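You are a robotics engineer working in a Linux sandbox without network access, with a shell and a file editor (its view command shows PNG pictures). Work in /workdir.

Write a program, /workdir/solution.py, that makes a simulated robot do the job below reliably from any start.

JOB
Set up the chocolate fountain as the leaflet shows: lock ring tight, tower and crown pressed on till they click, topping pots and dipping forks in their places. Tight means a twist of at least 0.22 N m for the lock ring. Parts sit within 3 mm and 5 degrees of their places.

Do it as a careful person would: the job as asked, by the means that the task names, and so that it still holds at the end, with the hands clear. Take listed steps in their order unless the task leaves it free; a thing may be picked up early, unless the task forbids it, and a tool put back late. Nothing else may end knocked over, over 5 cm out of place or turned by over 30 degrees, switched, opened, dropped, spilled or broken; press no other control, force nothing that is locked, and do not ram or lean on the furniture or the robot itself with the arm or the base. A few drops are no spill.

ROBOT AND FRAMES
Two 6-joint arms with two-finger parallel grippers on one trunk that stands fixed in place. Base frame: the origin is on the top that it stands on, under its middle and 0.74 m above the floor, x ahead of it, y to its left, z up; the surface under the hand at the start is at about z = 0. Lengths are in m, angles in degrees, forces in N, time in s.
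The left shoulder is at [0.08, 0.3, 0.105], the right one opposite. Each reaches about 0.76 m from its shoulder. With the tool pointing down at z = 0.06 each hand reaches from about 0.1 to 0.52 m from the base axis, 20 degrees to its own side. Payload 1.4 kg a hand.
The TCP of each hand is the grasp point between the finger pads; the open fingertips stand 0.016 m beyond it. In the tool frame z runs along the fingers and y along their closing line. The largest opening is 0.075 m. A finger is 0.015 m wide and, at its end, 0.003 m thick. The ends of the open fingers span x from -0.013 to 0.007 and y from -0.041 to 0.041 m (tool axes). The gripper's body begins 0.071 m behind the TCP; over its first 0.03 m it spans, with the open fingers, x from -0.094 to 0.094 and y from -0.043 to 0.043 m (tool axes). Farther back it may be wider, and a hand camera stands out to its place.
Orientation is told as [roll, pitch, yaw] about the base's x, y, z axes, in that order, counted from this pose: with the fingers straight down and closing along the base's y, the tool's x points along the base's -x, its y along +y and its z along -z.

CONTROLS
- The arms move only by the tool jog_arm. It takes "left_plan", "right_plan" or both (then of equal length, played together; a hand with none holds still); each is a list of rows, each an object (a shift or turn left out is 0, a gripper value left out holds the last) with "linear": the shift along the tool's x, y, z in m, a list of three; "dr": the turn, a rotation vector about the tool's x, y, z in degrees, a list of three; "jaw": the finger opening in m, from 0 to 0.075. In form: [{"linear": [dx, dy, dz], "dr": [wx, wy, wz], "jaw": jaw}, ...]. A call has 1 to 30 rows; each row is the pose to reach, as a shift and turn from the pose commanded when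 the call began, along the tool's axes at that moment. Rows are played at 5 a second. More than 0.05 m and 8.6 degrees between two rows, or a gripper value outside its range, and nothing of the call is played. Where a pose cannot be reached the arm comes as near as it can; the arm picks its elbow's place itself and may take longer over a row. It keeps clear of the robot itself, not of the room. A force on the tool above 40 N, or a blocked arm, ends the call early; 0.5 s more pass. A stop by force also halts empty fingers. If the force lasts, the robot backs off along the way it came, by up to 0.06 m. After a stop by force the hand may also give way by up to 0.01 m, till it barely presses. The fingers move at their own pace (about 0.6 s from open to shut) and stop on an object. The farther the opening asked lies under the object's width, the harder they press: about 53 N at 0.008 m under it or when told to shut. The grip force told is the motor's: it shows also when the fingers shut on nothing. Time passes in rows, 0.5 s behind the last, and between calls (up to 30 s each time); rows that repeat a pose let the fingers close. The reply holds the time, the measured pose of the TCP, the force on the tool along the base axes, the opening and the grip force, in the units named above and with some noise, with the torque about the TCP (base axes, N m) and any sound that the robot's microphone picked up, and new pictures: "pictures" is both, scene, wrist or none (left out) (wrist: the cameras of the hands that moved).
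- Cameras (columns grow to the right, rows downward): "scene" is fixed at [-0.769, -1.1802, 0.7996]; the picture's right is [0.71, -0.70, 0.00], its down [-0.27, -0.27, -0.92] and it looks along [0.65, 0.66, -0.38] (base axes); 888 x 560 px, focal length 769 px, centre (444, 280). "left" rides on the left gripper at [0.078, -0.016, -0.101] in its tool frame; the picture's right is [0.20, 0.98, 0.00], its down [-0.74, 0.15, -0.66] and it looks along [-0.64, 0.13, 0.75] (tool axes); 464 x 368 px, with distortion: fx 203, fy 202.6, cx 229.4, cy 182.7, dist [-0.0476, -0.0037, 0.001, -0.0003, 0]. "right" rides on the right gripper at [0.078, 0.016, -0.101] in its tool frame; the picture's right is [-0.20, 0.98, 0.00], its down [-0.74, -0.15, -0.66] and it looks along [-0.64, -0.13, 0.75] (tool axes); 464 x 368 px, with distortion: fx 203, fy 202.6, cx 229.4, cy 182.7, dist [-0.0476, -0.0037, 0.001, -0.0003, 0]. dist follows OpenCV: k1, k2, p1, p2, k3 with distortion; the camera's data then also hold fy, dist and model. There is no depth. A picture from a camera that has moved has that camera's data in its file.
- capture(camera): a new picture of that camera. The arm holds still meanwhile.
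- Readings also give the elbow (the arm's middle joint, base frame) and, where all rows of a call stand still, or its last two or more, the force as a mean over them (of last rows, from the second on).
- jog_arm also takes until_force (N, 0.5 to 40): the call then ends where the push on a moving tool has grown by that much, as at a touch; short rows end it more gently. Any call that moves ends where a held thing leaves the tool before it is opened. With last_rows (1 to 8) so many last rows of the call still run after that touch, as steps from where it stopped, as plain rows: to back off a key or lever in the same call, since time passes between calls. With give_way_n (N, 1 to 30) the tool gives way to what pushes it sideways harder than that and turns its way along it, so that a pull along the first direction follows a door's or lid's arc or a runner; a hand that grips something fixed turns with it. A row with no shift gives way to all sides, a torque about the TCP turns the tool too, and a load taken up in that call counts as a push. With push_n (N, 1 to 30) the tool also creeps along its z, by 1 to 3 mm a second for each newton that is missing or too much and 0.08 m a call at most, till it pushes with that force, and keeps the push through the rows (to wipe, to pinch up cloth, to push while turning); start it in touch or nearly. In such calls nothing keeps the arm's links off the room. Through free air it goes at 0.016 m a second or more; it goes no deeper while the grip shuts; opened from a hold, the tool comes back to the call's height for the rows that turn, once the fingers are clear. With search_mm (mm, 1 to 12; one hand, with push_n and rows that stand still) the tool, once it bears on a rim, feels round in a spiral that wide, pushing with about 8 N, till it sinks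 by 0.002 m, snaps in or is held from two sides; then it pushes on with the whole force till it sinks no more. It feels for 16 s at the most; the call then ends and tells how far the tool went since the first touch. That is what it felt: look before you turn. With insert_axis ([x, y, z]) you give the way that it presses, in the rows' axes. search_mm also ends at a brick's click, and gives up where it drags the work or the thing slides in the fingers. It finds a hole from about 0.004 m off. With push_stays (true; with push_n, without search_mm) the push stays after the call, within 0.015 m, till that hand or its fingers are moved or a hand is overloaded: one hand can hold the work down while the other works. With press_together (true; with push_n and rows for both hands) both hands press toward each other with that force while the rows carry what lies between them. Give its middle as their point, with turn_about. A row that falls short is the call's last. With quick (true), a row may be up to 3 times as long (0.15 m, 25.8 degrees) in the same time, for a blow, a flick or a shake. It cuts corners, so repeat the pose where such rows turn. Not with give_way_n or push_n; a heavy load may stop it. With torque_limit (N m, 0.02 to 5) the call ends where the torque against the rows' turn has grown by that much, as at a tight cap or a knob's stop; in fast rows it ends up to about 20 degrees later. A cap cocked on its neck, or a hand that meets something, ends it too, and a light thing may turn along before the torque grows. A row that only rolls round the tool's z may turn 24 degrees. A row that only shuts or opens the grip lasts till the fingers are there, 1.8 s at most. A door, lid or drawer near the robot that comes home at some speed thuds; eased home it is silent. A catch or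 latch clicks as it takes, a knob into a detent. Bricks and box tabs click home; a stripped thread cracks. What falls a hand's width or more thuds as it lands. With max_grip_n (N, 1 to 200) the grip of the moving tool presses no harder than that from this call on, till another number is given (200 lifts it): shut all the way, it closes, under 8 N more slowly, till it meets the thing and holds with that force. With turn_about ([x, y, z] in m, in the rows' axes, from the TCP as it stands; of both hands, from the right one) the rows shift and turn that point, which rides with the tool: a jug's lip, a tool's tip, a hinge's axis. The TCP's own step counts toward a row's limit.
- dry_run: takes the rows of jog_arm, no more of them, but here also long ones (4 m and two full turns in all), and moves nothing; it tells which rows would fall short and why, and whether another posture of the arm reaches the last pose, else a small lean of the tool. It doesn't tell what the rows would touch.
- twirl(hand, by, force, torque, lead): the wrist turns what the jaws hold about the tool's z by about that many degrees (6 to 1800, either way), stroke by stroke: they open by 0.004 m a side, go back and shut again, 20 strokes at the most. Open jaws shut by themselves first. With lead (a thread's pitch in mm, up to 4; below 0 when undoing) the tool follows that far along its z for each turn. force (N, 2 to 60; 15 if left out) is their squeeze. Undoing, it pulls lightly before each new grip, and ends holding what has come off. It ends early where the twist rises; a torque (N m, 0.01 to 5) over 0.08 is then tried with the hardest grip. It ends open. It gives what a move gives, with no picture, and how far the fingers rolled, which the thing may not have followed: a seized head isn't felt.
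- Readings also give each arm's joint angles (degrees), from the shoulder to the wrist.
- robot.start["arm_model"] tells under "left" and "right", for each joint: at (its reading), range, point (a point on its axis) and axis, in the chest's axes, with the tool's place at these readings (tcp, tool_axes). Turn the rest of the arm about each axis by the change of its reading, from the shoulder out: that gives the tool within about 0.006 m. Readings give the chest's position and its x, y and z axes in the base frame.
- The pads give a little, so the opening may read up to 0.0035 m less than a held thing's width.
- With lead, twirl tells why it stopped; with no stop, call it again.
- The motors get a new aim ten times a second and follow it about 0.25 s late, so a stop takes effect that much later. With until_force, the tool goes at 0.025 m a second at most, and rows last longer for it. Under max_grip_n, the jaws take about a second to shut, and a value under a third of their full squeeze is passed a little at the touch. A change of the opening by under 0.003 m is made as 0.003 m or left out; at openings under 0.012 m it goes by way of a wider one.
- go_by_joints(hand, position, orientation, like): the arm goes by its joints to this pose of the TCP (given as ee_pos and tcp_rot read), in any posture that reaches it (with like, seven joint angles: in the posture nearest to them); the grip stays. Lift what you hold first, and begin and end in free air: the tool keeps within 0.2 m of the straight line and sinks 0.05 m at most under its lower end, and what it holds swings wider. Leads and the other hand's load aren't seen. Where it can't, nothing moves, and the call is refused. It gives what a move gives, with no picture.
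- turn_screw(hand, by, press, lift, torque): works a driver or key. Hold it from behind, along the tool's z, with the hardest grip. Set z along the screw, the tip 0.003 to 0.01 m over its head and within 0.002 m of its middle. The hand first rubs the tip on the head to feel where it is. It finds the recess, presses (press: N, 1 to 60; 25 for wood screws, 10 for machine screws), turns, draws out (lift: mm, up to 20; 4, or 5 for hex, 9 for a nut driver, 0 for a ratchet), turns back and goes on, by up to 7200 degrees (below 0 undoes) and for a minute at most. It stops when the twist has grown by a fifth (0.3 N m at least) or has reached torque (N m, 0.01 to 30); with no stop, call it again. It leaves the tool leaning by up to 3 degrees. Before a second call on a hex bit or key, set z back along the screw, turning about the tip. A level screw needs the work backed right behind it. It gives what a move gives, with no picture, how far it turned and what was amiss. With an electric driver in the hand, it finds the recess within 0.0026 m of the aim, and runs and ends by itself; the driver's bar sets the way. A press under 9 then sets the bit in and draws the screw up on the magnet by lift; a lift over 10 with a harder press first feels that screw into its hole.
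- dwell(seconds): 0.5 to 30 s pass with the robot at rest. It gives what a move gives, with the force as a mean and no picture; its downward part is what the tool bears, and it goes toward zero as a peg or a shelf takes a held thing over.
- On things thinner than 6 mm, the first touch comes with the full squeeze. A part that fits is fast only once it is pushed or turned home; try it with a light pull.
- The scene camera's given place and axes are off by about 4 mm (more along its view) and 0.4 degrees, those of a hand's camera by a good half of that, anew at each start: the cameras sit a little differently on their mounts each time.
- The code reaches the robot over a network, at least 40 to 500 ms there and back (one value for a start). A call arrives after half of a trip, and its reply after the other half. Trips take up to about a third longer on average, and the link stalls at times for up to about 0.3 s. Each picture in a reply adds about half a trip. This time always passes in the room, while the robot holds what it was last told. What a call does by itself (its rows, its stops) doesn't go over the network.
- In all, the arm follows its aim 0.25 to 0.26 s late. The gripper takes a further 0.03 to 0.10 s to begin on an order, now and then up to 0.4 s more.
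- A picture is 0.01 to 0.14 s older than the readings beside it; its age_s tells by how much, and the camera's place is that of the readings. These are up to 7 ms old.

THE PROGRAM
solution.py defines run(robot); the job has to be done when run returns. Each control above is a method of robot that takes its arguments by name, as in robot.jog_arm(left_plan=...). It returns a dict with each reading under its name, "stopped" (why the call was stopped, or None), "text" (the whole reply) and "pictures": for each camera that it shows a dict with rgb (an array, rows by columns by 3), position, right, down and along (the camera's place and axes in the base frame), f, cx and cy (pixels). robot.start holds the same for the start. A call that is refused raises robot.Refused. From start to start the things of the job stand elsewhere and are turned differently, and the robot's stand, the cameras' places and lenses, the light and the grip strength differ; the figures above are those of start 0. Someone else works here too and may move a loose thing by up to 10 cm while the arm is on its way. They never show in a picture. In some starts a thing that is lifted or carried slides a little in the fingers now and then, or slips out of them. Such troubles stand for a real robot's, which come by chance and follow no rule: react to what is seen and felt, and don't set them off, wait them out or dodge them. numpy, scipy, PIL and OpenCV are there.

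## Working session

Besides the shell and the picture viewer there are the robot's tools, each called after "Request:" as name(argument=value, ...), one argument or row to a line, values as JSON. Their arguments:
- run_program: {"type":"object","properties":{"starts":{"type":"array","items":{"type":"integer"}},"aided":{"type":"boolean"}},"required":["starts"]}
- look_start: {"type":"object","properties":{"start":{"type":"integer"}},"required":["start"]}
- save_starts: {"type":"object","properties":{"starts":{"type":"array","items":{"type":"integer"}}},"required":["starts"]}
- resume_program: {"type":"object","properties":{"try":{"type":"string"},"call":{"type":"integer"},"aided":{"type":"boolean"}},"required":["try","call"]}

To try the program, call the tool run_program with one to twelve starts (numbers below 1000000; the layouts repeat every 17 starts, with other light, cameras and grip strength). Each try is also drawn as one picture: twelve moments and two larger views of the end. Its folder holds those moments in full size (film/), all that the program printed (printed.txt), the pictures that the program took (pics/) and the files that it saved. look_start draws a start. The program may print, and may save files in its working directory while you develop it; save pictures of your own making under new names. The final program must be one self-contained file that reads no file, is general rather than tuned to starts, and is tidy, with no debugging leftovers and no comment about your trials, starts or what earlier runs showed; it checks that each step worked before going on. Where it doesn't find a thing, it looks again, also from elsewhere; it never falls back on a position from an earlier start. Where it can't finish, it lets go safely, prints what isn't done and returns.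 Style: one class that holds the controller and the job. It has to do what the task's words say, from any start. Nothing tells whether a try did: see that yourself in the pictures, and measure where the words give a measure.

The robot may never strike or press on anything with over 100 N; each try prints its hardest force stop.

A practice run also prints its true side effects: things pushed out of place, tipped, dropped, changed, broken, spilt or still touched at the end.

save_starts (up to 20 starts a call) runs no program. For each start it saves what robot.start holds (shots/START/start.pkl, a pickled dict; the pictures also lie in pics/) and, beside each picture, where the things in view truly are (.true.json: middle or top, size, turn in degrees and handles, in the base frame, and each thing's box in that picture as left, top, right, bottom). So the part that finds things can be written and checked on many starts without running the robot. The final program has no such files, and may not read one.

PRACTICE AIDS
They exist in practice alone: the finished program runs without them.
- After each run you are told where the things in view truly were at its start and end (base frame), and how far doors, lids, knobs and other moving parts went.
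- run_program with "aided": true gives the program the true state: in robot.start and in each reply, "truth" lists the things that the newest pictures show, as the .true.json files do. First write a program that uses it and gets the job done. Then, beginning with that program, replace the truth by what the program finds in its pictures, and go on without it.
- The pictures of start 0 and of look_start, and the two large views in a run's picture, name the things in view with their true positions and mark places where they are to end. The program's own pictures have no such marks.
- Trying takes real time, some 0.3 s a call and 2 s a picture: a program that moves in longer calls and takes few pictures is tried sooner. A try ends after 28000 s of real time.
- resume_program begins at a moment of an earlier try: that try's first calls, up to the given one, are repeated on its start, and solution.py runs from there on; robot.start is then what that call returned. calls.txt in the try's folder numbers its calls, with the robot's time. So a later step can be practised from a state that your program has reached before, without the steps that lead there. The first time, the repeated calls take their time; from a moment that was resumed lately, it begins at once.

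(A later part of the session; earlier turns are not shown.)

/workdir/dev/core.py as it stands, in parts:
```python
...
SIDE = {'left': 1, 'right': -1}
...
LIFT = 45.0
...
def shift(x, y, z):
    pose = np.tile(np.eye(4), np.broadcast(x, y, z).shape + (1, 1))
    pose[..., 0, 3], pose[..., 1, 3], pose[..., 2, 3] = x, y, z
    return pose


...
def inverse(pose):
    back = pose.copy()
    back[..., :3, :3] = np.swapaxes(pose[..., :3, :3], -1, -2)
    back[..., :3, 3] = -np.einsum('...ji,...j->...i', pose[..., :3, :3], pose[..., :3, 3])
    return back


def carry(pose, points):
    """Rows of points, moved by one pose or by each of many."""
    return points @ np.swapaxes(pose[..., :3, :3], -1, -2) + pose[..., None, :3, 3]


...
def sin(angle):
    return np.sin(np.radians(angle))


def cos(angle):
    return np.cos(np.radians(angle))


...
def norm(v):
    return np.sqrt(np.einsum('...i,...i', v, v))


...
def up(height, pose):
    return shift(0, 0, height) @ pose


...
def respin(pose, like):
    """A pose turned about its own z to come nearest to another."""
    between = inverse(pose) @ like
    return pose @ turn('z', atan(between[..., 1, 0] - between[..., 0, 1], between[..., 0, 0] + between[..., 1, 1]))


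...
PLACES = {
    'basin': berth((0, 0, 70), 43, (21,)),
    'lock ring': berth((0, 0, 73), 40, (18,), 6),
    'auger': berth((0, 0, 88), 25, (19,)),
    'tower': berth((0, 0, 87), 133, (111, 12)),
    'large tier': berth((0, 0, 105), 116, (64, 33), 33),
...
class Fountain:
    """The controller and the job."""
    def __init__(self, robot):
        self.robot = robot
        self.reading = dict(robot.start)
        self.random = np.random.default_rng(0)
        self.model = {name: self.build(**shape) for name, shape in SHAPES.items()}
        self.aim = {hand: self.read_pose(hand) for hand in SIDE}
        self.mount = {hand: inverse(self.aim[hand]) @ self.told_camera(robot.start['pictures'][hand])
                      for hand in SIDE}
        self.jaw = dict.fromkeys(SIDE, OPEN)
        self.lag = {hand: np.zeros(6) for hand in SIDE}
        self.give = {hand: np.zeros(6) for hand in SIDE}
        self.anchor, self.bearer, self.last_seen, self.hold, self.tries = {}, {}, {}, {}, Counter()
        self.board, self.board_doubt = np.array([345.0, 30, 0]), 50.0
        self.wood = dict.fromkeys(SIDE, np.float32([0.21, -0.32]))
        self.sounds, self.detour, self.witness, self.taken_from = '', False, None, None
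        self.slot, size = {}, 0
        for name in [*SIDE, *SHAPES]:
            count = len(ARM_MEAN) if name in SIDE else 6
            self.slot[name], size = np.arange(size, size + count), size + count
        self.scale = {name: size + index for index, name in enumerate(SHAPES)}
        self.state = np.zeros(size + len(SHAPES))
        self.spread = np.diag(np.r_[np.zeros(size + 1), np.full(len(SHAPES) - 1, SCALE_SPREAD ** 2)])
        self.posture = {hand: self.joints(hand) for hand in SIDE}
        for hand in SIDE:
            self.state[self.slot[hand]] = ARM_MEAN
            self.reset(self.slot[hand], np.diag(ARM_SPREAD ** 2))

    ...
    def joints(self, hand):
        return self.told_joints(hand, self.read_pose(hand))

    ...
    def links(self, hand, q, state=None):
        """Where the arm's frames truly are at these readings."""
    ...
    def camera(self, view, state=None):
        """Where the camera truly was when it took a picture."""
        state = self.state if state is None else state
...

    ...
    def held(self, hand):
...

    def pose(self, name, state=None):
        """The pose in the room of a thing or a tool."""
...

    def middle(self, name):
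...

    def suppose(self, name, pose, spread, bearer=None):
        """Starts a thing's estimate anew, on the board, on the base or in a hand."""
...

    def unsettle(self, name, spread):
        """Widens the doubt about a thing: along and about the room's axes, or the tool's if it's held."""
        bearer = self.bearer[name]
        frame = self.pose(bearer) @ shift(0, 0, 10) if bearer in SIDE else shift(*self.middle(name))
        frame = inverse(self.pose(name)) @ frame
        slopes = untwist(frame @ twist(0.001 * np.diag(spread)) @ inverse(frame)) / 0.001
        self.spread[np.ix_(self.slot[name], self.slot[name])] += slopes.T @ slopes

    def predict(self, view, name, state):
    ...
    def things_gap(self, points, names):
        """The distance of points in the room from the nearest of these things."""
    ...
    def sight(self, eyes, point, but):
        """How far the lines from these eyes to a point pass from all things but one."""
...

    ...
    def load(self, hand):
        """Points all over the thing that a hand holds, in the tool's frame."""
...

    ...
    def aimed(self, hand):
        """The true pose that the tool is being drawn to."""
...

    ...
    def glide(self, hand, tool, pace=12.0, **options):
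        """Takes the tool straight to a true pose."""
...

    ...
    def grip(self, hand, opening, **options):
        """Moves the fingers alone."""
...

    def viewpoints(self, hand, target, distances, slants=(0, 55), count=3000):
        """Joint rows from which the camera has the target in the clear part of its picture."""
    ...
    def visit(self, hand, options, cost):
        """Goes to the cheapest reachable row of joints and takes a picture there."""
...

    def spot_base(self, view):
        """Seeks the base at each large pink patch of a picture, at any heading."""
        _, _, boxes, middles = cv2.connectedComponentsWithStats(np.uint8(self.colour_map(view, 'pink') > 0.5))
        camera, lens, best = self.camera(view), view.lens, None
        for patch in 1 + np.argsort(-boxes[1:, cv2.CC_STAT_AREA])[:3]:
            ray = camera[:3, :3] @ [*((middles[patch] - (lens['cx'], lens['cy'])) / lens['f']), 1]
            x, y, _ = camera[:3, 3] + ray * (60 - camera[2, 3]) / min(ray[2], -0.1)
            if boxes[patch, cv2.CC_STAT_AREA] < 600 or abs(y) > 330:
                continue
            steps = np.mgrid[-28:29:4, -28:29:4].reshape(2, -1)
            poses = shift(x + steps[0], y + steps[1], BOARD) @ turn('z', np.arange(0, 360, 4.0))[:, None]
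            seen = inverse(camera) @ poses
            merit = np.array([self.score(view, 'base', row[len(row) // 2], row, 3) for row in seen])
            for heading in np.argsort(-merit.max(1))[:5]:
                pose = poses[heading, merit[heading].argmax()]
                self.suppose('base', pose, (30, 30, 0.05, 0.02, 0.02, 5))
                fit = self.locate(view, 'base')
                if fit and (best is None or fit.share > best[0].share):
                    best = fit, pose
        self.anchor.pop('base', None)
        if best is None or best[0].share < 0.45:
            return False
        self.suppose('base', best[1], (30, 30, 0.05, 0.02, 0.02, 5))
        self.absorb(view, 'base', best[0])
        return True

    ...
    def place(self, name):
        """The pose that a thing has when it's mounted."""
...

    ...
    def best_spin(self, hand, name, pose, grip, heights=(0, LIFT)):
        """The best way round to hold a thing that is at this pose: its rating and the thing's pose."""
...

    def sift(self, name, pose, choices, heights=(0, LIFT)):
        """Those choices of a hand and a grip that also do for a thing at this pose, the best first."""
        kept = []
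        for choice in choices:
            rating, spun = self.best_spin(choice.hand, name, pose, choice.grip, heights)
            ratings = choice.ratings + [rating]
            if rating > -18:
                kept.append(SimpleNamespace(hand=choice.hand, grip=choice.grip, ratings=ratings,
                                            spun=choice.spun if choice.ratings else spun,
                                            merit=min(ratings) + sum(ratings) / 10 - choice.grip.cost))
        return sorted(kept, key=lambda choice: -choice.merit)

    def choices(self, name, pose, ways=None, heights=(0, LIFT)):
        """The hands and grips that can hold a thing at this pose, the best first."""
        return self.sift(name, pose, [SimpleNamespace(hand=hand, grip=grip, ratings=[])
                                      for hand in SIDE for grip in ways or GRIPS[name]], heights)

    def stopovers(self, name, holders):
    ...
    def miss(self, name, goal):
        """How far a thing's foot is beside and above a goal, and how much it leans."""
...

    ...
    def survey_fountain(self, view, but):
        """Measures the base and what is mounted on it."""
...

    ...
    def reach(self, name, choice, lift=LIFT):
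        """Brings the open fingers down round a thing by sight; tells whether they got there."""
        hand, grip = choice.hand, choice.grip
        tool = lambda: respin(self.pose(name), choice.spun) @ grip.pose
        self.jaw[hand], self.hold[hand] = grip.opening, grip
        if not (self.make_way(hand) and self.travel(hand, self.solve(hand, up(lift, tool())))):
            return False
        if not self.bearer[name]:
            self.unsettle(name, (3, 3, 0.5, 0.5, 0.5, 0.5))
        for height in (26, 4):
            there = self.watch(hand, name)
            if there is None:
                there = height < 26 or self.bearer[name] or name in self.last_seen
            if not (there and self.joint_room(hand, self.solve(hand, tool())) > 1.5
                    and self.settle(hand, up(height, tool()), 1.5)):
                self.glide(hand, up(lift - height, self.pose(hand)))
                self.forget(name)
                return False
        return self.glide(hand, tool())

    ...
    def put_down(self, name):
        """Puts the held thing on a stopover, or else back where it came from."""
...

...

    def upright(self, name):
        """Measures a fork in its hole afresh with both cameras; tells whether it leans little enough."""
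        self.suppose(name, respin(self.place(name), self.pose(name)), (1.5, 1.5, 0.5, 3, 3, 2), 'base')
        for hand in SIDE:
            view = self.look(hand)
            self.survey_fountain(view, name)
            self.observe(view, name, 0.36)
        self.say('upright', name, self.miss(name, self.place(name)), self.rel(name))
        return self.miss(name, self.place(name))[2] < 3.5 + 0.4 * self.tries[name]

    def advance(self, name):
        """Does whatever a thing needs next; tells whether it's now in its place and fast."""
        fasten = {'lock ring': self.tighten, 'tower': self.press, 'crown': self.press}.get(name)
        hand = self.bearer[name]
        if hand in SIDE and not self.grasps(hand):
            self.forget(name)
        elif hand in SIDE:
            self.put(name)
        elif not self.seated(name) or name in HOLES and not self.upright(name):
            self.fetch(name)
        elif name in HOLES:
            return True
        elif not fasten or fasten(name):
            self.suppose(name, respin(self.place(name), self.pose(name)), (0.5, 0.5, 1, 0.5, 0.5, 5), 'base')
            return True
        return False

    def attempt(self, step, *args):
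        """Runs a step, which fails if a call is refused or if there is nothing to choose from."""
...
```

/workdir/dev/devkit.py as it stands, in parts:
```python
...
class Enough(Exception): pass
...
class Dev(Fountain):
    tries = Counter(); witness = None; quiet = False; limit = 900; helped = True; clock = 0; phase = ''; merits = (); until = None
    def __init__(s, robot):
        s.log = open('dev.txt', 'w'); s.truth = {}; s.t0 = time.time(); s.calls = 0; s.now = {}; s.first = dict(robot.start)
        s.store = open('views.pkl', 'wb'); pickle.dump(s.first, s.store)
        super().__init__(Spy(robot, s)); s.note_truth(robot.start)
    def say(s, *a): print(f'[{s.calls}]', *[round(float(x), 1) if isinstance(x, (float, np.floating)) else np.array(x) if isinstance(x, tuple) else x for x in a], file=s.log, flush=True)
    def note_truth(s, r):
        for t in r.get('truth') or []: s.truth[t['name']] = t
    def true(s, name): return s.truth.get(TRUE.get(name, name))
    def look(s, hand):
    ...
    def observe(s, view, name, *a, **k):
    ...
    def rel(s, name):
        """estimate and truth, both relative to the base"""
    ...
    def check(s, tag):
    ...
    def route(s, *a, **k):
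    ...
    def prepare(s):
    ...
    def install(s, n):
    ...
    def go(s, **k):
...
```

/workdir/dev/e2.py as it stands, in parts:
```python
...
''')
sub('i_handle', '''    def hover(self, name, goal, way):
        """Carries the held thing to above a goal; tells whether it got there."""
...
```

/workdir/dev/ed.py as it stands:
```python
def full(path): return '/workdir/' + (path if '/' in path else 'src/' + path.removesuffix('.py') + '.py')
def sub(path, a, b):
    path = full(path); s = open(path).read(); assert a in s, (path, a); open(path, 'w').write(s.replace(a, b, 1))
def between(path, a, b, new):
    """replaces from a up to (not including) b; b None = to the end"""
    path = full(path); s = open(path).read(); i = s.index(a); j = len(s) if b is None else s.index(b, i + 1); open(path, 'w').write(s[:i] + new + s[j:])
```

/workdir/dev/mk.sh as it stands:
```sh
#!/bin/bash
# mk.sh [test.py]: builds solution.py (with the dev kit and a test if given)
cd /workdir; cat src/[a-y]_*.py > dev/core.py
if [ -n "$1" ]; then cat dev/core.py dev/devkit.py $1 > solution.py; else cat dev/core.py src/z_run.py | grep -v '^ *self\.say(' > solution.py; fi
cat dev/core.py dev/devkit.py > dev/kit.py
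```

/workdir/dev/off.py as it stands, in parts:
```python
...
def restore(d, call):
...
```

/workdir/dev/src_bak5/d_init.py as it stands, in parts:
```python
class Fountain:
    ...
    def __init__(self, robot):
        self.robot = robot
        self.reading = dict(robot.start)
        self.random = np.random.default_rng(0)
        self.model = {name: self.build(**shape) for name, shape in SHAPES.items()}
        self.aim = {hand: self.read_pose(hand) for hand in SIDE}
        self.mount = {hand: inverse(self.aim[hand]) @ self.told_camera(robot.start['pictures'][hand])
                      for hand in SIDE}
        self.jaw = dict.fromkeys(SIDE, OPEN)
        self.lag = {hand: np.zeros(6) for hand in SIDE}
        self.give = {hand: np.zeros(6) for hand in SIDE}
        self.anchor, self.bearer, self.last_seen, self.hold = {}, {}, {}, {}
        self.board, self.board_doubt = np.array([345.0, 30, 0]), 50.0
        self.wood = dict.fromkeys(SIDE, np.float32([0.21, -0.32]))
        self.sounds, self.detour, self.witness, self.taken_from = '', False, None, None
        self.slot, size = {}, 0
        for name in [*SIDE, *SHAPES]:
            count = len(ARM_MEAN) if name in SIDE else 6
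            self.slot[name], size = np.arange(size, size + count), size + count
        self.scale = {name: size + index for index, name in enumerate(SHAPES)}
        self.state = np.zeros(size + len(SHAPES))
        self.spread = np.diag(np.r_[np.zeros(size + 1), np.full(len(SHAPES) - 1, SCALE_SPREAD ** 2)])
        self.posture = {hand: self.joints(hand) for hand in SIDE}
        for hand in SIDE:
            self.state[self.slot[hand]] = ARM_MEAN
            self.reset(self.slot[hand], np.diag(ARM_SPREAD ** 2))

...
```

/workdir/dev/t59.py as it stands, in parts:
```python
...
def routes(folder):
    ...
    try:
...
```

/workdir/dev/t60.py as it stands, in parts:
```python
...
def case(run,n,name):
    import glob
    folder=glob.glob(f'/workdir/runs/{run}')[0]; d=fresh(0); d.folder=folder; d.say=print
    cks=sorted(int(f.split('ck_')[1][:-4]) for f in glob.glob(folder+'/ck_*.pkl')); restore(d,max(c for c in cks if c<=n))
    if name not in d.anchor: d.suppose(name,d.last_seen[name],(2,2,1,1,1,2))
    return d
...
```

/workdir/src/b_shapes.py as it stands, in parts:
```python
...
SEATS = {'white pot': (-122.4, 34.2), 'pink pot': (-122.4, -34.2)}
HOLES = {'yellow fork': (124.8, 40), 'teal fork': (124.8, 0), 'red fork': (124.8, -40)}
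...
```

```bash
cd /workdir/dev && python - <<'E'
from ed import *
between('e_vision', '''    def unsettle(self, name, spread):''', '''        frame = inverse(self.pose(name)) @ frame''', '''    def unsettle(self, name, spread):
        """Widens the doubt about a thing, which may turn about its middle, in the fingers or in its hole."""
        bearer, frame = self.bearer[name], shift(*self.middle(name))
        if bearer in SIDE:
            frame = self.pose(bearer) @ shift(0, 0, 10)
        elif bearer and name in HOLES:
            frame = up(16, self.place(name))
''')
between('j_job', '''    def upright(self, name):''', '''    def advance(''', '''    def upright(self, name):
        """Measures a fork in its hole afresh, from as many sides as it takes; tells whether it leans little enough."""
        self.suppose(name, respin(self.place(name), self.pose(name)), (0.3, 0.3, 0.5, 3, 3, 2), 'base')
        tilts = np.ix_(self.slot[name][3:5], self.slot[name][3:5])
        for count, hand in enumerate(3 * list(SIDE)):
            view = self.look(hand) if count < 2 else self.look_closer(hand, name)
            if view:
                self.survey_fountain(view, name)
                self.observe(view, name, 0.36)
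            doubt = np.sqrt(np.linalg.eigvalsh(self.spread[tilts]).max())
            if count and doubt < 0.5:
                break
        self.say('upright', name, count, repr(round(doubt, 2)), self.miss(name, self.place(name)), self.rel(name))
        return self.miss(name, self.place(name))[2] + 2 * doubt < 4.4 + 0.25 * self.tries[name]

''')
sub('g_find', '''    def spot_base(self, view):''', '''    def look_closer(self, hand, name):
        """Takes a picture of a thing from a new viewpoint near it, if there is one."""
        options = self.viewpoints(hand, self.middle(name), (130, 220))
        eyes = (self.links(hand, options)[-1] @ self.mount[hand])[:, :3, 3]
        hidden = self.sight(eyes, self.middle(name), name) < 8
        return self.visit(hand, options, abs(norm(options - self.joints(hand)) - 40) + 100 * hidden)

    def spot_base(self, view):''')
sub('d_init', "self.anchor, self.bearer, self.last_seen, self.hold, self.tries = {}, {}, {}, {}, Counter()",
 "self.anchor, self.bearer, self.last_seen, self.hold = {}, {}, {}, {}\n        self.tries, self.uses = Counter(), Counter()")
between('h_plan', '''    def sift(self''', '''    def choices(''', '''    def sift(self, name, pose, choices, heights=(0, LIFT)):
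        """Those choices of a hand and a grip that also do for a thing at this pose, the best first.

        A choice that has been made again and again gives way to others.
        """
        kept = []
        for choice in choices:
            rating, spun = self.best_spin(choice.hand, name, pose, choice.grip, heights)
            ratings = choice.ratings + [rating]
            cost = choice.grip.cost + 5 * max(self.uses[name, choice.hand, id(choice.grip)] - 1, 0)
            if rating > -18:
                kept.append(SimpleNamespace(hand=choice.hand, grip=choice.grip, ratings=ratings,
                                            spun=choice.spun if choice.ratings else spun,
                                            merit=min(ratings) + sum(ratings) / 10 - cost))
        return sorted(kept, key=lambda choice: -choice.merit)

''')
sub('i_handle', '''        self.jaw[hand], self.hold[hand] = grip.opening, grip
''', '''        self.jaw[hand], self.hold[hand] = grip.opening, grip
        self.uses[name, hand, id(grip)] += 1
''')
sub('dev/devkit.py', "tries = Counter();", "tries = Counter(); uses = Counter();")
E
cat > x12.py <<'E'
class X(Dev):
    cut = None; drops = (); backs = (); perch = None; barred = False
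    def follow(s, hand, waypoints, pace=40.0, **o):
        name = s.held(hand)
        if name in s.drops and not (name == 'tower' and s.detour):
            s.drops.remove(name); s.cut = s.luck.choice([0, 3, 4, 5] if name == 'auger' else [0, 3, 5, 8])
        return super().follow(hand, waypoints, pace, **o)
    def drop(s, hand, cut):
        s.say('DROP', s.held(hand), cut, s.rel(s.held(hand)))
        s.grip(hand, s.hold[hand].width + 7); s.grip(hand, 0)
    def play(s, hand, poses, jaw=None, **o):
        if s.cut is None: return super().play(hand, poses, jaw, **o)
        cut, s.cut = s.cut, None
        if cut: super().play(hand, poses[:cut])
        s.drop(hand, cut)
        return False
    def put(s, name):
        hand = s.bearer[name]
        if name == s.perch:
            s.perch = None; to = s.middle('small tier') - s.middle(name); to[2] = 0
            if s.glide(hand, shift(*(to * (1 - s.luck.uniform(25, 60) / norm(to)))) @ s.aimed(hand)): s.drop(hand, 'perch')
        elif name in s.backs:
            s.backs.remove(name); s.barred = True; s.say('BACK', name); s.put_down(name); s.barred = False; s.say('BACK done', s.bearer[name], s.rel(name) if name in s.anchor else None)
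        else: super().put(name)
    def set_aside(s, name): return not s.barred and super().set_aside(name)
    def find(s, n):
        s.check('find ' + n); return super().find(n)
    def forget(s, n):
        s.say('FORGET', n, s.rel(n)); Fountain.forget(s, n); s.lost = getattr(s, 'lost', []) + [n]
        if s.lost.count(n) > 5: raise Enough()
    def work(s):
        s.prepare(); s.luck = np.random.default_rng(int(1e6 * abs(s.first['left_ee_pos'][2] + s.first['right_ee_pos'][0])))
        forks = [str(n) for n in s.luck.permutation(list(HOLES))]
        s.drops, s.backs, s.perch = ['auger', *forks[:2]], [forks[2]] if s.luck.random() < 0.6 else ['auger'], 'medium tier'
        s.say('DROPS', *s.drops); broken = False
        for n in [*PLACES, *HOLES]:
            if n in SEATS or broken and n not in HOLES or n in HOLES and s.tries[n] == 0 and n not in s.anchor: continue
            s.limit = s.calls + 260
            try: ok = s.install(n)
            except Enough: ok = False
            s.limit = s.calls + 100
            if not ok:
                s.say('GAVE UP', n); broken |= n != 'auger'
                for hand in SIDE: s.attempt(s.retire, hand)
        for hand in SIDE: s.attempt(s.retire, hand)
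def run(robot):
    X(robot).go(limit=950, helped=False)
E
./mk.sh dev/x12.py; cat > t65.py <<'E'
from t60 import *
d=load('037_start87'); restore(d,750 if 0 else sorted(int(f.split('ck_')[1][:-4]) for f in __import__('glob').glob(d.folder+'/ck_*.pkl'))[-2]); d.limit=1e9; d.calls=0
for hand in SIDE:
    t0=time.process_time(); q=d.joints(hand); v=d.look_closer(hand,'yellow fork'); print(hand,v and (v.q-q, d.camera(v)[:3,3]-d.middle('yellow fork')),time.process_time()-t0)
print(d.upright('yellow fork'))
d=case('040_start2',83,'basin'); d.limit=1e9
from t59 import routes
for call,a,m,r,t in routes(d.folder):
    if call==93:
        d.state,d.anchor,d.bearer=m['state'],m['anchor'],m['bearer']; d.reading.update(m['reading']); t0=time.process_time(); r2=Fountain.route(d,*a); print(len(r),len(r2),time.process_time()-t0)
E
sed -i 's/^d=fresh(0)/if __name__!="__main__": sys.argv=sys.argv[:1]\nd=fresh(0)/' t59.py; python t65.py
```

```text
left (array([-48. ,  76.5, -64.9,  53.6, -45.8,  32.9]), array([ 63.9,  45. , 199.5])) 1.470495523
right (array([-14.6, -18.8,  11. , -16.8,  -7.5, -20.9]), array([-147.1,  -88. ,  140.7])) 0.9424487880000001
upright yellow fork 5 3.0 (2.842170943040401e-14, 0.0, 1.2074182697257333e-06) [  59.2 -116.9   72.9] lean 0.0 true [  57 -114   73] 5 (old)
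False
2 2 1.7290893899999986
```

```bash
cd /workdir/dev && cat > t66.py <<'E'
from t60 import *
from t59 import routes
d=case('040_start2',83,'basin')
for call,a,m,r,t in routes(d.folder):
    if call==93:
        d.state,d.anchor,d.bearer=m['state'],m['anchor'],m['bearer']; d.reading.update(m['reading']); out=[]; hand=a[0]; name='basin'
        for k in range(14):
            t0=time.process_time(); r=Fountain.route(d,*a); t=time.process_time()-t0
            cs=[d.joints(hand),*r]; q=np.vstack([np.linspace(x,y,int(abs(y-x).max()/0.7)+2) for x,y in zip(cs,cs[1:])])
            M=d.model[name]; pts=np.vstack([np.c_[rr*cos(an),rr*sin(an),z+0*an] for x,y,r0,z0,dr,dz in M.cones for s in np.arange(0,1,3/np.hypot(dr,dz)) for rr,z in [(r0+s*dr,z0+s*dz)] for an in [np.linspace(0,360,int(2*rr)+1)]])
            P=d.links(hand,q)[-1]@inverse(d.pose(hand))@d.pose(name)
            g=d.things_gap(carry(P,pts),[n for n in d.anchor if n!=name]).min(1); out.append(f'{g.min():.0f} ({t:.1f}s)')
        print(*out, g[-1])
E
python t66.py
```

```text
14 (2.0s) 14 (1.6s) 14 (1.3s) 14 (1.5s) 14 (1.6s) 14 (1.3s) 14 (1.3s) 15 (1.3s) 14 (1.3s) 15 (1.7s) 15 (1.3s) 15 (1.5s) 14 (1.6s) 14 (1.4s) 14.882946968078613
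```

Request:
run_program(
  starts=[8,9,10,11,12,13,14,2],
  aided=true,
)

```text
start 8: the program ran to its end; ended at 1497 s after 756 calls; force stops 0; side effects: none; picture: runs/041_start8/film.png
truly, at the start (base frame, m): fountain base middle [0.275, 0.03, 0.06], turned -90.0 degrees; fountain basin middle [0.276, 0.362, 0.023], turned 172.0 degrees; auger middle [0.41, -0.105, 0.07], turned -90.0 degrees; large tier middle [0.295, -0.225, 0.023], turned -90.0 degrees; medium tier middle [0.34, -0.346, 0.022], turned -90.0 degrees; small tier middle [0.405, -0.267, 0.021], turned -90.0 degrees; pink topping pot middle [0.455, 0.335, 0.024], turned -117.0 degrees; white topping pot middle [0.497, 0.442, 0.024], turned 8.0 degrees; red dipping fork middle [0.482, -0.372, 0.066], turned -90.0 degrees; teal dipping fork middle [0.482, -0.288, 0.066], turned -90.0 degrees; yellow dipping fork middle [0.482, -0.33, 0.066], turned -90.0 degrees; lock ring middle [0.409, 0.112, 0.019], turned -139.0 degrees; fountain tower middle [0.44, -0.185, 0.068], turned -90.0 degrees; fountain crown middle [0.407, 0.001, 0.019], turned 1.0 degrees; fork holder middle [0.482, -0.33, 0.023], turned 0.0 degrees; pink t-shirt middle [0.316, -0.529, 0.032], its own corners (two of the hem, then the upper outer ends) [[0.32, -0.608, 0.001], [0.312, -0.536, 0.001], [0.414, -0.48, 0.001], [0.239, -0.584, 0.001]], the middle of its top edge [0.338, -0.445, 0.005], 20% lying open
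truly, at the end (base frame, m): fountain base middle [0.275, 0.03, 0.06], turned -90.0 degrees; fountain basin middle [0.274, 0.03, 0.093], turned 91.0 degrees; large tier middle [0.275, 0.03, 0.128], turned -49.0 degrees; medium tier middle [0.275, 0.03, 0.159], turned -5.0 degrees; small tier middle [0.275, 0.029, 0.19], turned -35.0 degrees; pink topping pot middle [0.455, 0.335, 0.024], turned -117.0 degrees; white topping pot middle [0.497, 0.442, 0.024], turned 8.0 degrees; red dipping fork middle [0.234, -0.093, 0.074], turned -55.0 degrees; teal dipping fork middle [0.273, -0.093, 0.074], turned 166.0 degrees; yellow dipping fork middle [0.313, -0.094, 0.074], turned 4.0 degrees; lock ring middle [0.275, 0.03, 0.092], turned -165.0 degrees; fountain tower middle [0.275, 0.03, 0.155], turned -37.0 degrees; fountain crown middle [0.275, 0.03, 0.218], turned 12.0 degrees; pink t-shirt middle [0.316, -0.529, 0.032], its own corners (two of the hem, then the upper outer ends) [[0.32, -0.608, 0.001], [0.312, -0.536, 0.001], [0.414, -0.48, 0.001], [0.239, -0.584, 0.001]], the middle of its top edge [0.338, -0.445, 0.005], 20% lying open; fork holder middle [0.482, -0.33, 0.023], turned 0.0 degrees; red checked napkin middle [0.343, 0.563, 0.02], its own corners [[0.238, 0.586, 0.001], [0.293, 0.512, 0.001], [0.304, 0.483, 0.001], [0.455, 0.633, 0.001]], 26% lying open

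start 9: the program ran to its end; ended at 1396 s after 769 calls; force stops 0; side effects: none; picture: runs/041_start9/film.png
truly, at the start (base frame, m): fountain base middle [0.225, -0.02, 0.06], turned -90.0 degrees; fountain basin middle [0.272, 0.297, 0.023], turned 93.0 degrees; auger middle [0.36, -0.155, 0.07], turned -90.0 degrees; large tier middle [0.245, -0.275, 0.023], turned -90.0 degrees; medium tier middle [0.29, -0.396, 0.022], turned -90.0 degrees; small tier middle [0.419, -0.253, 0.021], turned 94.0 degrees; pink topping pot middle [0.418, 0.251, 0.024], turned 77.0 degrees; white topping pot middle [0.473, 0.372, 0.022], turned 118.0 degrees; red dipping fork middle [0.432, -0.422, 0.066], turned -90.0 degrees; teal dipping fork middle [0.432, -0.338, 0.066], turned -90.0 degrees; yellow dipping fork middle [0.432, -0.38, 0.066], turned -90.0 degrees; lock ring middle [0.428, 0.142, 0.019], turned -121.0 degrees; fountain tower middle [0.446, -0.061, 0.029], turned 81.0 degrees; fountain crown middle [0.363, 0.007, 0.019], turned -170.0 degrees; fork holder middle [0.432, -0.38, 0.023], turned 0.0 degrees; red checked napkin middle [0.293, 0.513, 0.02], its own corners [[0.188, 0.536, 0.001], [0.243, 0.462, 0.001], [0.254, 0.433, 0.001], [0.405, 0.583, 0.001]], 26% lying open
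truly, at the end (base frame, m): fountain base middle [0.225, -0.02, 0.06], turned -90.0 degrees; fountain basin middle [0.225, -0.021, 0.093], turned 16.0 degrees; large tier middle [0.224, -0.019, 0.128], turned -6.0 degrees; medium tier middle [0.225, -0.02, 0.159], turned -20.0 degrees; small tier middle [0.225, -0.021, 0.19], turned 145.0 degrees; pink topping pot middle [0.418, 0.251, 0.024], turned 77.0 degrees; white topping pot middle [0.474, 0.372, 0.022], turned 118.0 degrees; red dipping fork middle [0.183, -0.143, 0.074], turned -6.0 degrees; teal dipping fork middle [0.223, -0.143, 0.074], turned -39.0 degrees; yellow dipping fork middle [0.267, -0.145, 0.073], turned -163.0 degrees; fork holder middle [0.432, -0.38, 0.023], turned 0.0 degrees; red checked napkin middle [0.293, 0.513, 0.02], its own corners [[0.188, 0.536, 0.001], [0.243, 0.462, 0.001], [0.254, 0.433, 0.001], [0.405, 0.583, 0.001]], 26% lying open; pink t-shirt middle [0.266, -0.579, 0.032], its own corners (two of the hem, then the upper outer ends) [[0.27, -0.658, 0.001], [0.262, -0.586, 0.001], [0.364, -0.53, 0.001], [0.189, -0.634, 0.001]], the middle of its top edge [0.288, -0.495, 0.005], 20% lying open

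start 10: the program ran to its end; ended at 1657 s after 780 calls; force stops 0; side effects: none; picture: runs/041_start10/film.png
truly, at the start (base frame, m): fountain base middle [0.291, 0.019, 0.06], turned -10.0 degrees; fountain basin middle [0.247, 0.353, 0.023], turned -42.0 degrees; auger middle [0.41, -0.105, 0.07], turned -90.0 degrees; large tier middle [0.266, -0.169, 0.023], turned -153.0 degrees; medium tier middle [0.34, -0.346, 0.022], turned -90.0 degrees; small tier middle [0.405, -0.267, 0.021], turned -90.0 degrees; pink topping pot middle [0.5, 0.338, 0.024], turned 21.0 degrees; white topping pot middle [0.465, 0.431, 0.024], turned -50.0 degrees; red dipping fork middle [0.482, -0.372, 0.066], turned -90.0 degrees; teal dipping fork middle [0.482, -0.288, 0.066], turned -90.0 degrees; yellow dipping fork middle [0.482, -0.33, 0.066], turned -90.0 degrees; lock ring middle [0.322, 0.169, 0.019], turned 71.0 degrees; fountain tower middle [0.414, -0.175, 0.029], turned 169.0 degrees; fountain crown middle [0.418, 0.227, 0.019], turned -5.0 degrees; fork holder middle [0.482, -0.33, 0.023], turned 0.0 degrees; pink t-shirt middle [0.316, -0.529, 0.032], its own corners (two of the hem, then the upper outer ends) [[0.32, -0.608, 0.001], [0.312, -0.536, 0.001], [0.414, -0.48, 0.001], [0.239, -0.584, 0.001]], the middle of its top edge [0.338, -0.445, 0.005], 20% lying open
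truly, at the end (base frame, m): fountain base middle [0.291, 0.019, 0.06], turned -10.0 degrees; fountain basin middle [0.292, 0.019, 0.093], turned -127.0 degrees; auger middle [0.341, -0.126, 0.019], turned 168.0 degrees; large tier middle [0.291, 0.02, 0.128], turned -137.0 degrees; medium tier middle [0.291, 0.02, 0.159], turned -25.0 degrees; small tier middle [0.291, 0.019, 0.19], turned -46.0 degrees; pink topping pot middle [0.5, 0.338, 0.024], turned 21.0 degrees; white topping pot middle [0.465, 0.431, 0.024], turned -50.0 degrees; red dipping fork middle [0.406, -0.04, 0.074], turned -19.0 degrees; teal dipping fork middle [0.413, 0.0, 0.074], turned -38.0 degrees; yellow dipping fork middle [0.419, 0.039, 0.074], turned -35.0 degrees; lock ring middle [0.291, 0.019, 0.092], turned 30.0 degrees; fountain tower middle [0.291, 0.019, 0.155], turned -154.0 degrees; fountain crown middle [0.291, 0.019, 0.218], turned -44.0 degrees; pink t-shirt middle [0.316, -0.529, 0.032], its own corners (two of the hem, then the upper outer ends) [[0.32, -0.608, 0.001], [0.312, -0.536, 0.001], [0.414, -0.48, 0.001], [0.239, -0.584, 0.001]], the middle of its top edge [0.338, -0.445, 0.005], 20% lying open; fork holder middle [0.48, -0.33, 0.023], turned 0.0 degrees

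start 11: the program ran to its end; ended at 1319 s after 728 calls; force stops 0; side effects: none; picture: runs/041_start11/film.png
truly, at the start (base frame, m): fountain base middle [0.216, 0.036, 0.06], turned -104.0 degrees; fountain basin middle [0.302, 0.356, 0.023], turned -27.0 degrees; auger middle [0.41, -0.105, 0.07], turned -90.0 degrees; large tier middle [0.295, -0.225, 0.023], turned -90.0 degrees; medium tier middle [0.34, -0.346, 0.022], turned -90.0 degrees; small tier middle [0.405, -0.267, 0.021], turned -90.0 degrees; pink topping pot middle [0.508, 0.307, 0.024], turned 37.0 degrees; white topping pot middle [0.525, 0.422, 0.022], turned -64.0 degrees; red dipping fork middle [0.482, -0.372, 0.066], turned -90.0 degrees; teal dipping fork middle [0.482, -0.288, 0.066], turned -90.0 degrees; yellow dipping fork middle [0.482, -0.33, 0.066], turned -90.0 degrees; lock ring middle [0.393, 0.109, 0.019], turned -123.0 degrees; fountain tower middle [0.485, -0.126, 0.029], turned 140.0 degrees; fountain crown middle [0.409, -0.006, 0.019], turned -120.0 degrees; fork holder middle [0.482, -0.33, 0.023], turned 0.0 degrees; pink t-shirt middle [0.316, -0.529, 0.032], its own corners (two of the hem, then the upper outer ends) [[0.32, -0.608, 0.001], [0.312, -0.536, 0.001], [0.414, -0.48, 0.001], [0.239, -0.584, 0.001]], the middle of its top edge [0.338, -0.445, 0.005], 20% lying open
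truly, at the end (base frame, m): fountain base middle [0.216, 0.036, 0.06], turned -104.0 degrees; fountain basin middle [0.215, 0.037, 0.093], turned -111.0 degrees; large tier middle [0.216, 0.036, 0.128], turned -44.0 degrees; medium tier middle [0.216, 0.036, 0.159], turned -35.0 degrees; small tier middle [0.215, 0.036, 0.19], turned -29.0 degrees; pink topping pot middle [0.508, 0.307, 0.024], turned 37.0 degrees; red dipping fork middle [0.146, -0.075, 0.074], turned 65.0 degrees; teal dipping fork middle [0.477, -0.244, 0.014], turned -112.0 degrees; yellow dipping fork middle [0.225, -0.094, 0.074], turned -35.0 degrees; lock ring middle [0.216, 0.036, 0.092], turned -164.0 degrees; fountain tower middle [0.216, 0.036, 0.155], turned -147.0 degrees; fountain crown middle [0.216, 0.036, 0.218], turned -100.0 degrees; pink t-shirt middle [0.316, -0.529, 0.032], its own corners (two of the hem, then the upper outer ends) [[0.32, -0.608, 0.001], [0.312, -0.536, 0.001], [0.414, -0.48, 0.001], [0.239, -0.584, 0.001]], the middle of its top edge [0.338, -0.445, 0.005], 20% lying open; fork holder middle [0.482, -0.33, 0.023], turned 0.0 degrees; red checked napkin middle [0.343, 0.563, 0.02], its own corners [[0.238, 0.586, 0.001], [0.293, 0.512, 0.001], [0.304, 0.483, 0.001], [0.455, 0.633, 0.001]], 26% lying open

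start 12: the program ran to its end; ended at 1352 s after 677 calls; force stops 0; side effects: none; picture: runs/041_start12/film.png
truly, at the start (base frame, m): fountain base middle [0.225, -0.02, 0.06], turned -90.0 degrees; fountain basin middle [0.268, 0.329, 0.023], turned -175.0 degrees; auger middle [0.36, -0.155, 0.07], turned -90.0 degrees; large tier middle [0.245, -0.275, 0.023], turned -90.0 degrees; medium tier middle [0.29, -0.396, 0.022], turned -90.0 degrees; small tier middle [0.355, -0.317, 0.021], turned -90.0 degrees; pink topping pot middle [0.428, 0.246, 0.024], turned 2.0 degrees; white topping pot middle [0.412, 0.367, 0.024], turned -26.0 degrees; red dipping fork middle [0.432, -0.422, 0.066], turned -90.0 degrees; teal dipping fork middle [0.432, -0.338, 0.066], turned -90.0 degrees; yellow dipping fork middle [0.432, -0.38, 0.066], turned -90.0 degrees; lock ring middle [0.396, -0.047, 0.019], turned -69.0 degrees; fountain tower middle [0.37, -0.207, 0.029], turned 152.0 degrees; fountain crown middle [0.361, 0.156, 0.019], turned -155.0 degrees; fork holder middle [0.432, -0.38, 0.023], turned 0.0 degrees; red checked napkin middle [0.293, 0.513, 0.02], its own corners [[0.188, 0.536, 0.001], [0.243, 0.462, 0.001], [0.254, 0.433, 0.001], [0.405, 0.583, 0.001]], 26% lying open
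truly, at the end (base frame, m): fountain base middle [0.225, -0.02, 0.06], turned -90.0 degrees; fountain basin middle [0.225, -0.02, 0.093], turned 102.0 degrees; large tier middle [0.225, -0.02, 0.128], turned -15.0 degrees; medium tier middle [0.225, -0.02, 0.159], turned -27.0 degrees; pink topping pot middle [0.428, 0.246, 0.024], turned 2.0 degrees; white topping pot middle [0.412, 0.367, 0.024], turned -27.0 degrees; red dipping fork middle [0.183, -0.143, 0.074], turned -107.0 degrees; teal dipping fork middle [0.223, -0.143, 0.074], turned -67.0 degrees; yellow dipping fork middle [0.263, -0.143, 0.074], turned -42.0 degrees; lock ring middle [0.225, -0.02, 0.092], turned -71.0 degrees; fountain tower middle [0.225, -0.02, 0.155], turned -23.0 degrees; fork holder middle [0.432, -0.381, 0.023], turned 0.0 degrees; red checked napkin middle [0.293, 0.513, 0.02], its own corners [[0.188, 0.536, 0.001], [0.243, 0.462, 0.001], [0.254, 0.433, 0.001], [0.405, 0.583, 0.001]], 26% lying open; pink t-shirt middle [0.266, -0.579, 0.032], its own corners (two of the hem, then the upper outer ends) [[0.27, -0.658, 0.001], [0.262, -0.586, 0.001], [0.364, -0.53, 0.001], [0.189, -0.634, 0.001]], the middle of its top edge [0.288, -0.495, 0.005], 20% lying open

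start 13: the program ran to its end; ended at 1562 s after 833 calls; force stops 0; side effects: none; picture: runs/041_start13/film.png
truly, at the start (base frame, m): fountain base middle [0.228, 0.031, 0.06], turned 76.0 degrees; fountain basin middle [0.252, 0.339, 0.023], turned 87.0 degrees; auger middle [0.41, -0.105, 0.07], turned -90.0 degrees; large tier middle [0.295, -0.225, 0.023], turned -90.0 degrees; medium tier middle [0.34, -0.346, 0.022], turned -90.0 degrees; small tier middle [0.405, -0.267, 0.021], turned -90.0 degrees; pink topping pot middle [0.463, 0.328, 0.024], turned 5.0 degrees; white topping pot middle [0.454, 0.424, 0.024], turned 138.0 degrees; red dipping fork middle [0.482, -0.372, 0.066], turned -90.0 degrees; teal dipping fork middle [0.482, -0.288, 0.066], turned -90.0 degrees; yellow dipping fork middle [0.482, -0.33, 0.066], turned -90.0 degrees; lock ring middle [0.381, -0.001, 0.019], turned 160.0 degrees; fountain tower middle [0.475, -0.174, 0.029], turned -65.0 degrees; fountain crown middle [0.472, 0.068, 0.019], turned 44.0 degrees; fork holder middle [0.482, -0.33, 0.023], turned 0.0 degrees; pink t-shirt middle [0.316, -0.529, 0.032], its own corners (two of the hem, then the upper outer ends) [[0.32, -0.608, 0.001], [0.312, -0.536, 0.001], [0.414, -0.48, 0.001], [0.239, -0.584, 0.001]], the middle of its top edge [0.338, -0.445, 0.005], 20% lying open
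truly, at the end (base frame, m): fountain base middle [0.228, 0.031, 0.06], turned 75.0 degrees; fountain basin middle [0.227, 0.031, 0.093], turned -4.0 degrees; large tier middle [0.228, 0.031, 0.128], turned -45.0 degrees; medium tier middle [0.229, 0.031, 0.159], turned -2.0 degrees; small tier middle [0.228, 0.031, 0.19], turned -36.0 degrees; white topping pot middle [0.454, 0.424, 0.024], turned 138.0 degrees; red dipping fork middle [0.298, 0.144, 0.074], turned 55.0 degrees; teal dipping fork middle [0.26, 0.154, 0.074], turned 135.0 degrees; yellow dipping fork middle [0.222, 0.164, 0.074], turned -41.0 degrees; lock ring middle [0.228, 0.031, 0.092], turned 157.0 degrees; fountain tower middle [0.228, 0.031, 0.155], turned 60.0 degrees; fountain crown middle [0.228, 0.031, 0.218], turned 64.0 degrees; pink t-shirt middle [0.316, -0.529, 0.032], its own corners (two of the hem, then the upper outer ends) [[0.32, -0.608, 0.001], [0.312, -0.536, 0.001], [0.414, -0.48, 0.001], [0.239, -0.584, 0.001]], the middle of its top edge [0.338, -0.445, 0.005], 20% lying open; fork holder middle [0.481, -0.33, 0.023], turned 0.0 degrees; red checked napkin middle [0.343, 0.563, 0.02], its own corners [[0.238, 0.586, 0.001], [0.293, 0.512, 0.001], [0.304, 0.483, 0.001], [0.455, 0.633, 0.001]], 26% lying open

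start 14: the program ran to its end; ended at 1413 s after 749 calls; force stops 0; side effects: none; picture: runs/041_start14/film.png
truly, at the start (base frame, m): fountain base middle [0.183, 0.043, 0.06], turned -103.0 degrees; fountain basin middle [0.305, 0.349, 0.023], turned 176.0 degrees; auger middle [0.41, -0.105, 0.07], turned -90.0 degrees; large tier middle [0.295, -0.225, 0.023], turned -90.0 degrees; medium tier middle [0.34, -0.346, 0.022], turned -90.0 degrees; small tier middle [0.405, -0.267, 0.021], turned -90.0 degrees; pink topping pot middle [0.552, 0.363, 0.016], turned -13.0 degrees; white topping pot middle [0.523, 0.455, 0.022], turned 57.0 degrees; teal dipping fork middle [0.482, -0.288, 0.066], turned -90.0 degrees; yellow dipping fork middle [0.482, -0.33, 0.066], turned -90.0 degrees; lock ring middle [0.358, 0.194, 0.019], turned 159.0 degrees; fountain tower middle [0.361, -0.039, 0.029], turned -135.0 degrees; fountain crown middle [0.486, 0.23, 0.019], turned -20.0 degrees; fork holder middle [0.482, -0.33, 0.023], turned 0.0 degrees; pink t-shirt middle [0.316, -0.529, 0.032], its own corners (two of the hem, then the upper outer ends) [[0.32, -0.608, 0.001], [0.312, -0.536, 0.001], [0.414, -0.48, 0.001], [0.239, -0.584, 0.001]], the middle of its top edge [0.338, -0.445, 0.005], 20% lying open; red checked napkin middle [0.343, 0.563, 0.02], its own corners [[0.238, 0.586, 0.001], [0.293, 0.512, 0.001], [0.304, 0.483, 0.001], [0.455, 0.633, 0.001]], 26% lying open
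truly, at the end (base frame, m): fountain base middle [0.183, 0.043, 0.06], turned -103.0 degrees; fountain basin middle [0.182, 0.043, 0.093], turned 159.0 degrees; large tier middle [0.183, 0.043, 0.128], turned -41.0 degrees; medium tier middle [0.183, 0.043, 0.159], turned -3.0 degrees; small tier middle [0.183, 0.043, 0.19], turned -23.0 degrees; pink topping pot middle [0.552, 0.363, 0.016], turned -13.0 degrees; white topping pot middle [0.524, 0.455, 0.022], turned 56.0 degrees; red dipping fork middle [0.115, -0.069, 0.074], turned -135.0 degrees; teal dipping fork middle [0.154, -0.077, 0.074], turned -28.0 degrees; yellow dipping fork middle [0.193, -0.086, 0.074], turned -33.0 degrees; lock ring middle [0.183, 0.043, 0.092], turned 98.0 degrees; fountain tower middle [0.183, 0.043, 0.155], turned 91.0 degrees; fountain crown middle [0.183, 0.043, 0.218], turned -73.0 degrees; pink t-shirt middle [0.316, -0.529, 0.032], its own corners (two of the hem, then the upper outer ends) [[0.32, -0.608, 0.001], [0.312, -0.536, 0.001], [0.414, -0.48, 0.001], [0.239, -0.584, 0.001]], the middle of its top edge [0.338, -0.445, 0.005], 20% lying open; red checked napkin middle [0.343, 0.563, 0.02], its own corners [[0.238, 0.586, 0.001], [0.293, 0.512, 0.001], [0.304, 0.483, 0.001], [0.455, 0.633, 0.001]], 26% lying open; fork holder middle [0.481, -0.33, 0.023], turned 1.0 degrees

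start 2: the program ran to its end; ended at 1652 s after 746 calls; force stops 0; side effects: none; picture: runs/041_start2/film.png
truly, at the start (base frame, m): fountain base middle [0.198, 0.025, 0.06], turned -81.0 degrees; fountain basin middle [0.267, 0.347, 0.023], turned 113.0 degrees; auger middle [0.407, -0.112, 0.07], turned -90.0 degrees; large tier middle [0.293, -0.233, 0.023], turned -90.0 degrees; medium tier middle [0.339, -0.354, 0.022], turned -90.0 degrees; small tier middle [0.403, -0.274, 0.021], turned -90.0 degrees; pink topping pot middle [0.443, 0.313, 0.024], turned -90.0 degrees; white topping pot middle [0.408, 0.429, 0.024], turned -178.0 degrees; red dipping fork middle [0.481, -0.378, 0.066], turned -90.0 degrees; teal dipping fork middle [0.48, -0.294, 0.066], turned -90.0 degrees; yellow dipping fork middle [0.481, -0.336, 0.066], turned -90.0 degrees; lock ring middle [0.435, 0.033, 0.019], turned 77.0 degrees; fountain tower middle [0.366, -0.051, 0.029], turned 163.0 degrees; fountain crown middle [0.478, 0.22, 0.019], turned 179.0 degrees; fork holder middle [0.481, -0.336, 0.023], turned 0.0 degrees; pink t-shirt middle [0.316, -0.529, 0.032], its own corners (two of the hem, then the upper outer ends) [[0.32, -0.608, 0.001], [0.312, -0.536, 0.001], [0.414, -0.48, 0.001], [0.239, -0.584, 0.001]], the middle of its top edge [0.338, -0.445, 0.005], 20% lying open
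truly, at the end (base frame, m): fountain base middle [0.198, 0.025, 0.06], turned -81.0 degrees; fountain basin middle [0.198, 0.024, 0.093], turned 103.0 degrees; auger middle [0.198, 0.025, 0.158], turned -47.0 degrees; large tier middle [0.198, 0.025, 0.128], turned -40.0 degrees; medium tier middle [0.198, 0.025, 0.159], turned -30.0 degrees; small tier middle [0.198, 0.024, 0.19], turned -30.0 degrees; pink topping pot middle [0.443, 0.313, 0.024], turned -90.0 degrees; white topping pot middle [0.408, 0.429, 0.024], turned -178.0 degrees; red dipping fork middle [0.177, -0.103, 0.074], turned -61.0 degrees; teal dipping fork middle [0.216, -0.097, 0.074], turned -139.0 degrees; yellow dipping fork middle [0.255, -0.091, 0.074], turned -57.0 degrees; fountain tower middle [0.198, 0.025, 0.155], turned -68.0 degrees; fountain crown middle [0.198, 0.025, 0.218], turned -162.0 degrees; pink t-shirt middle [0.316, -0.529, 0.032], its own corners (two of the hem, then the upper outer ends) [[0.32, -0.608, 0.001], [0.312, -0.536, 0.001], [0.414, -0.48, 0.001], [0.239, -0.584, 0.001]], the middle of its top edge [0.338, -0.445, 0.005], 20% lying open; red checked napkin middle [0.343, 0.563, 0.02], its own corners [[0.238, 0.586, 0.001], [0.293, 0.512, 0.001], [0.304, 0.483, 0.001], [0.455, 0.633, 0.001]], 26% lying open; fork holder middle [0.481, -0.337, 0.023], turned 0.0 degrees
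```

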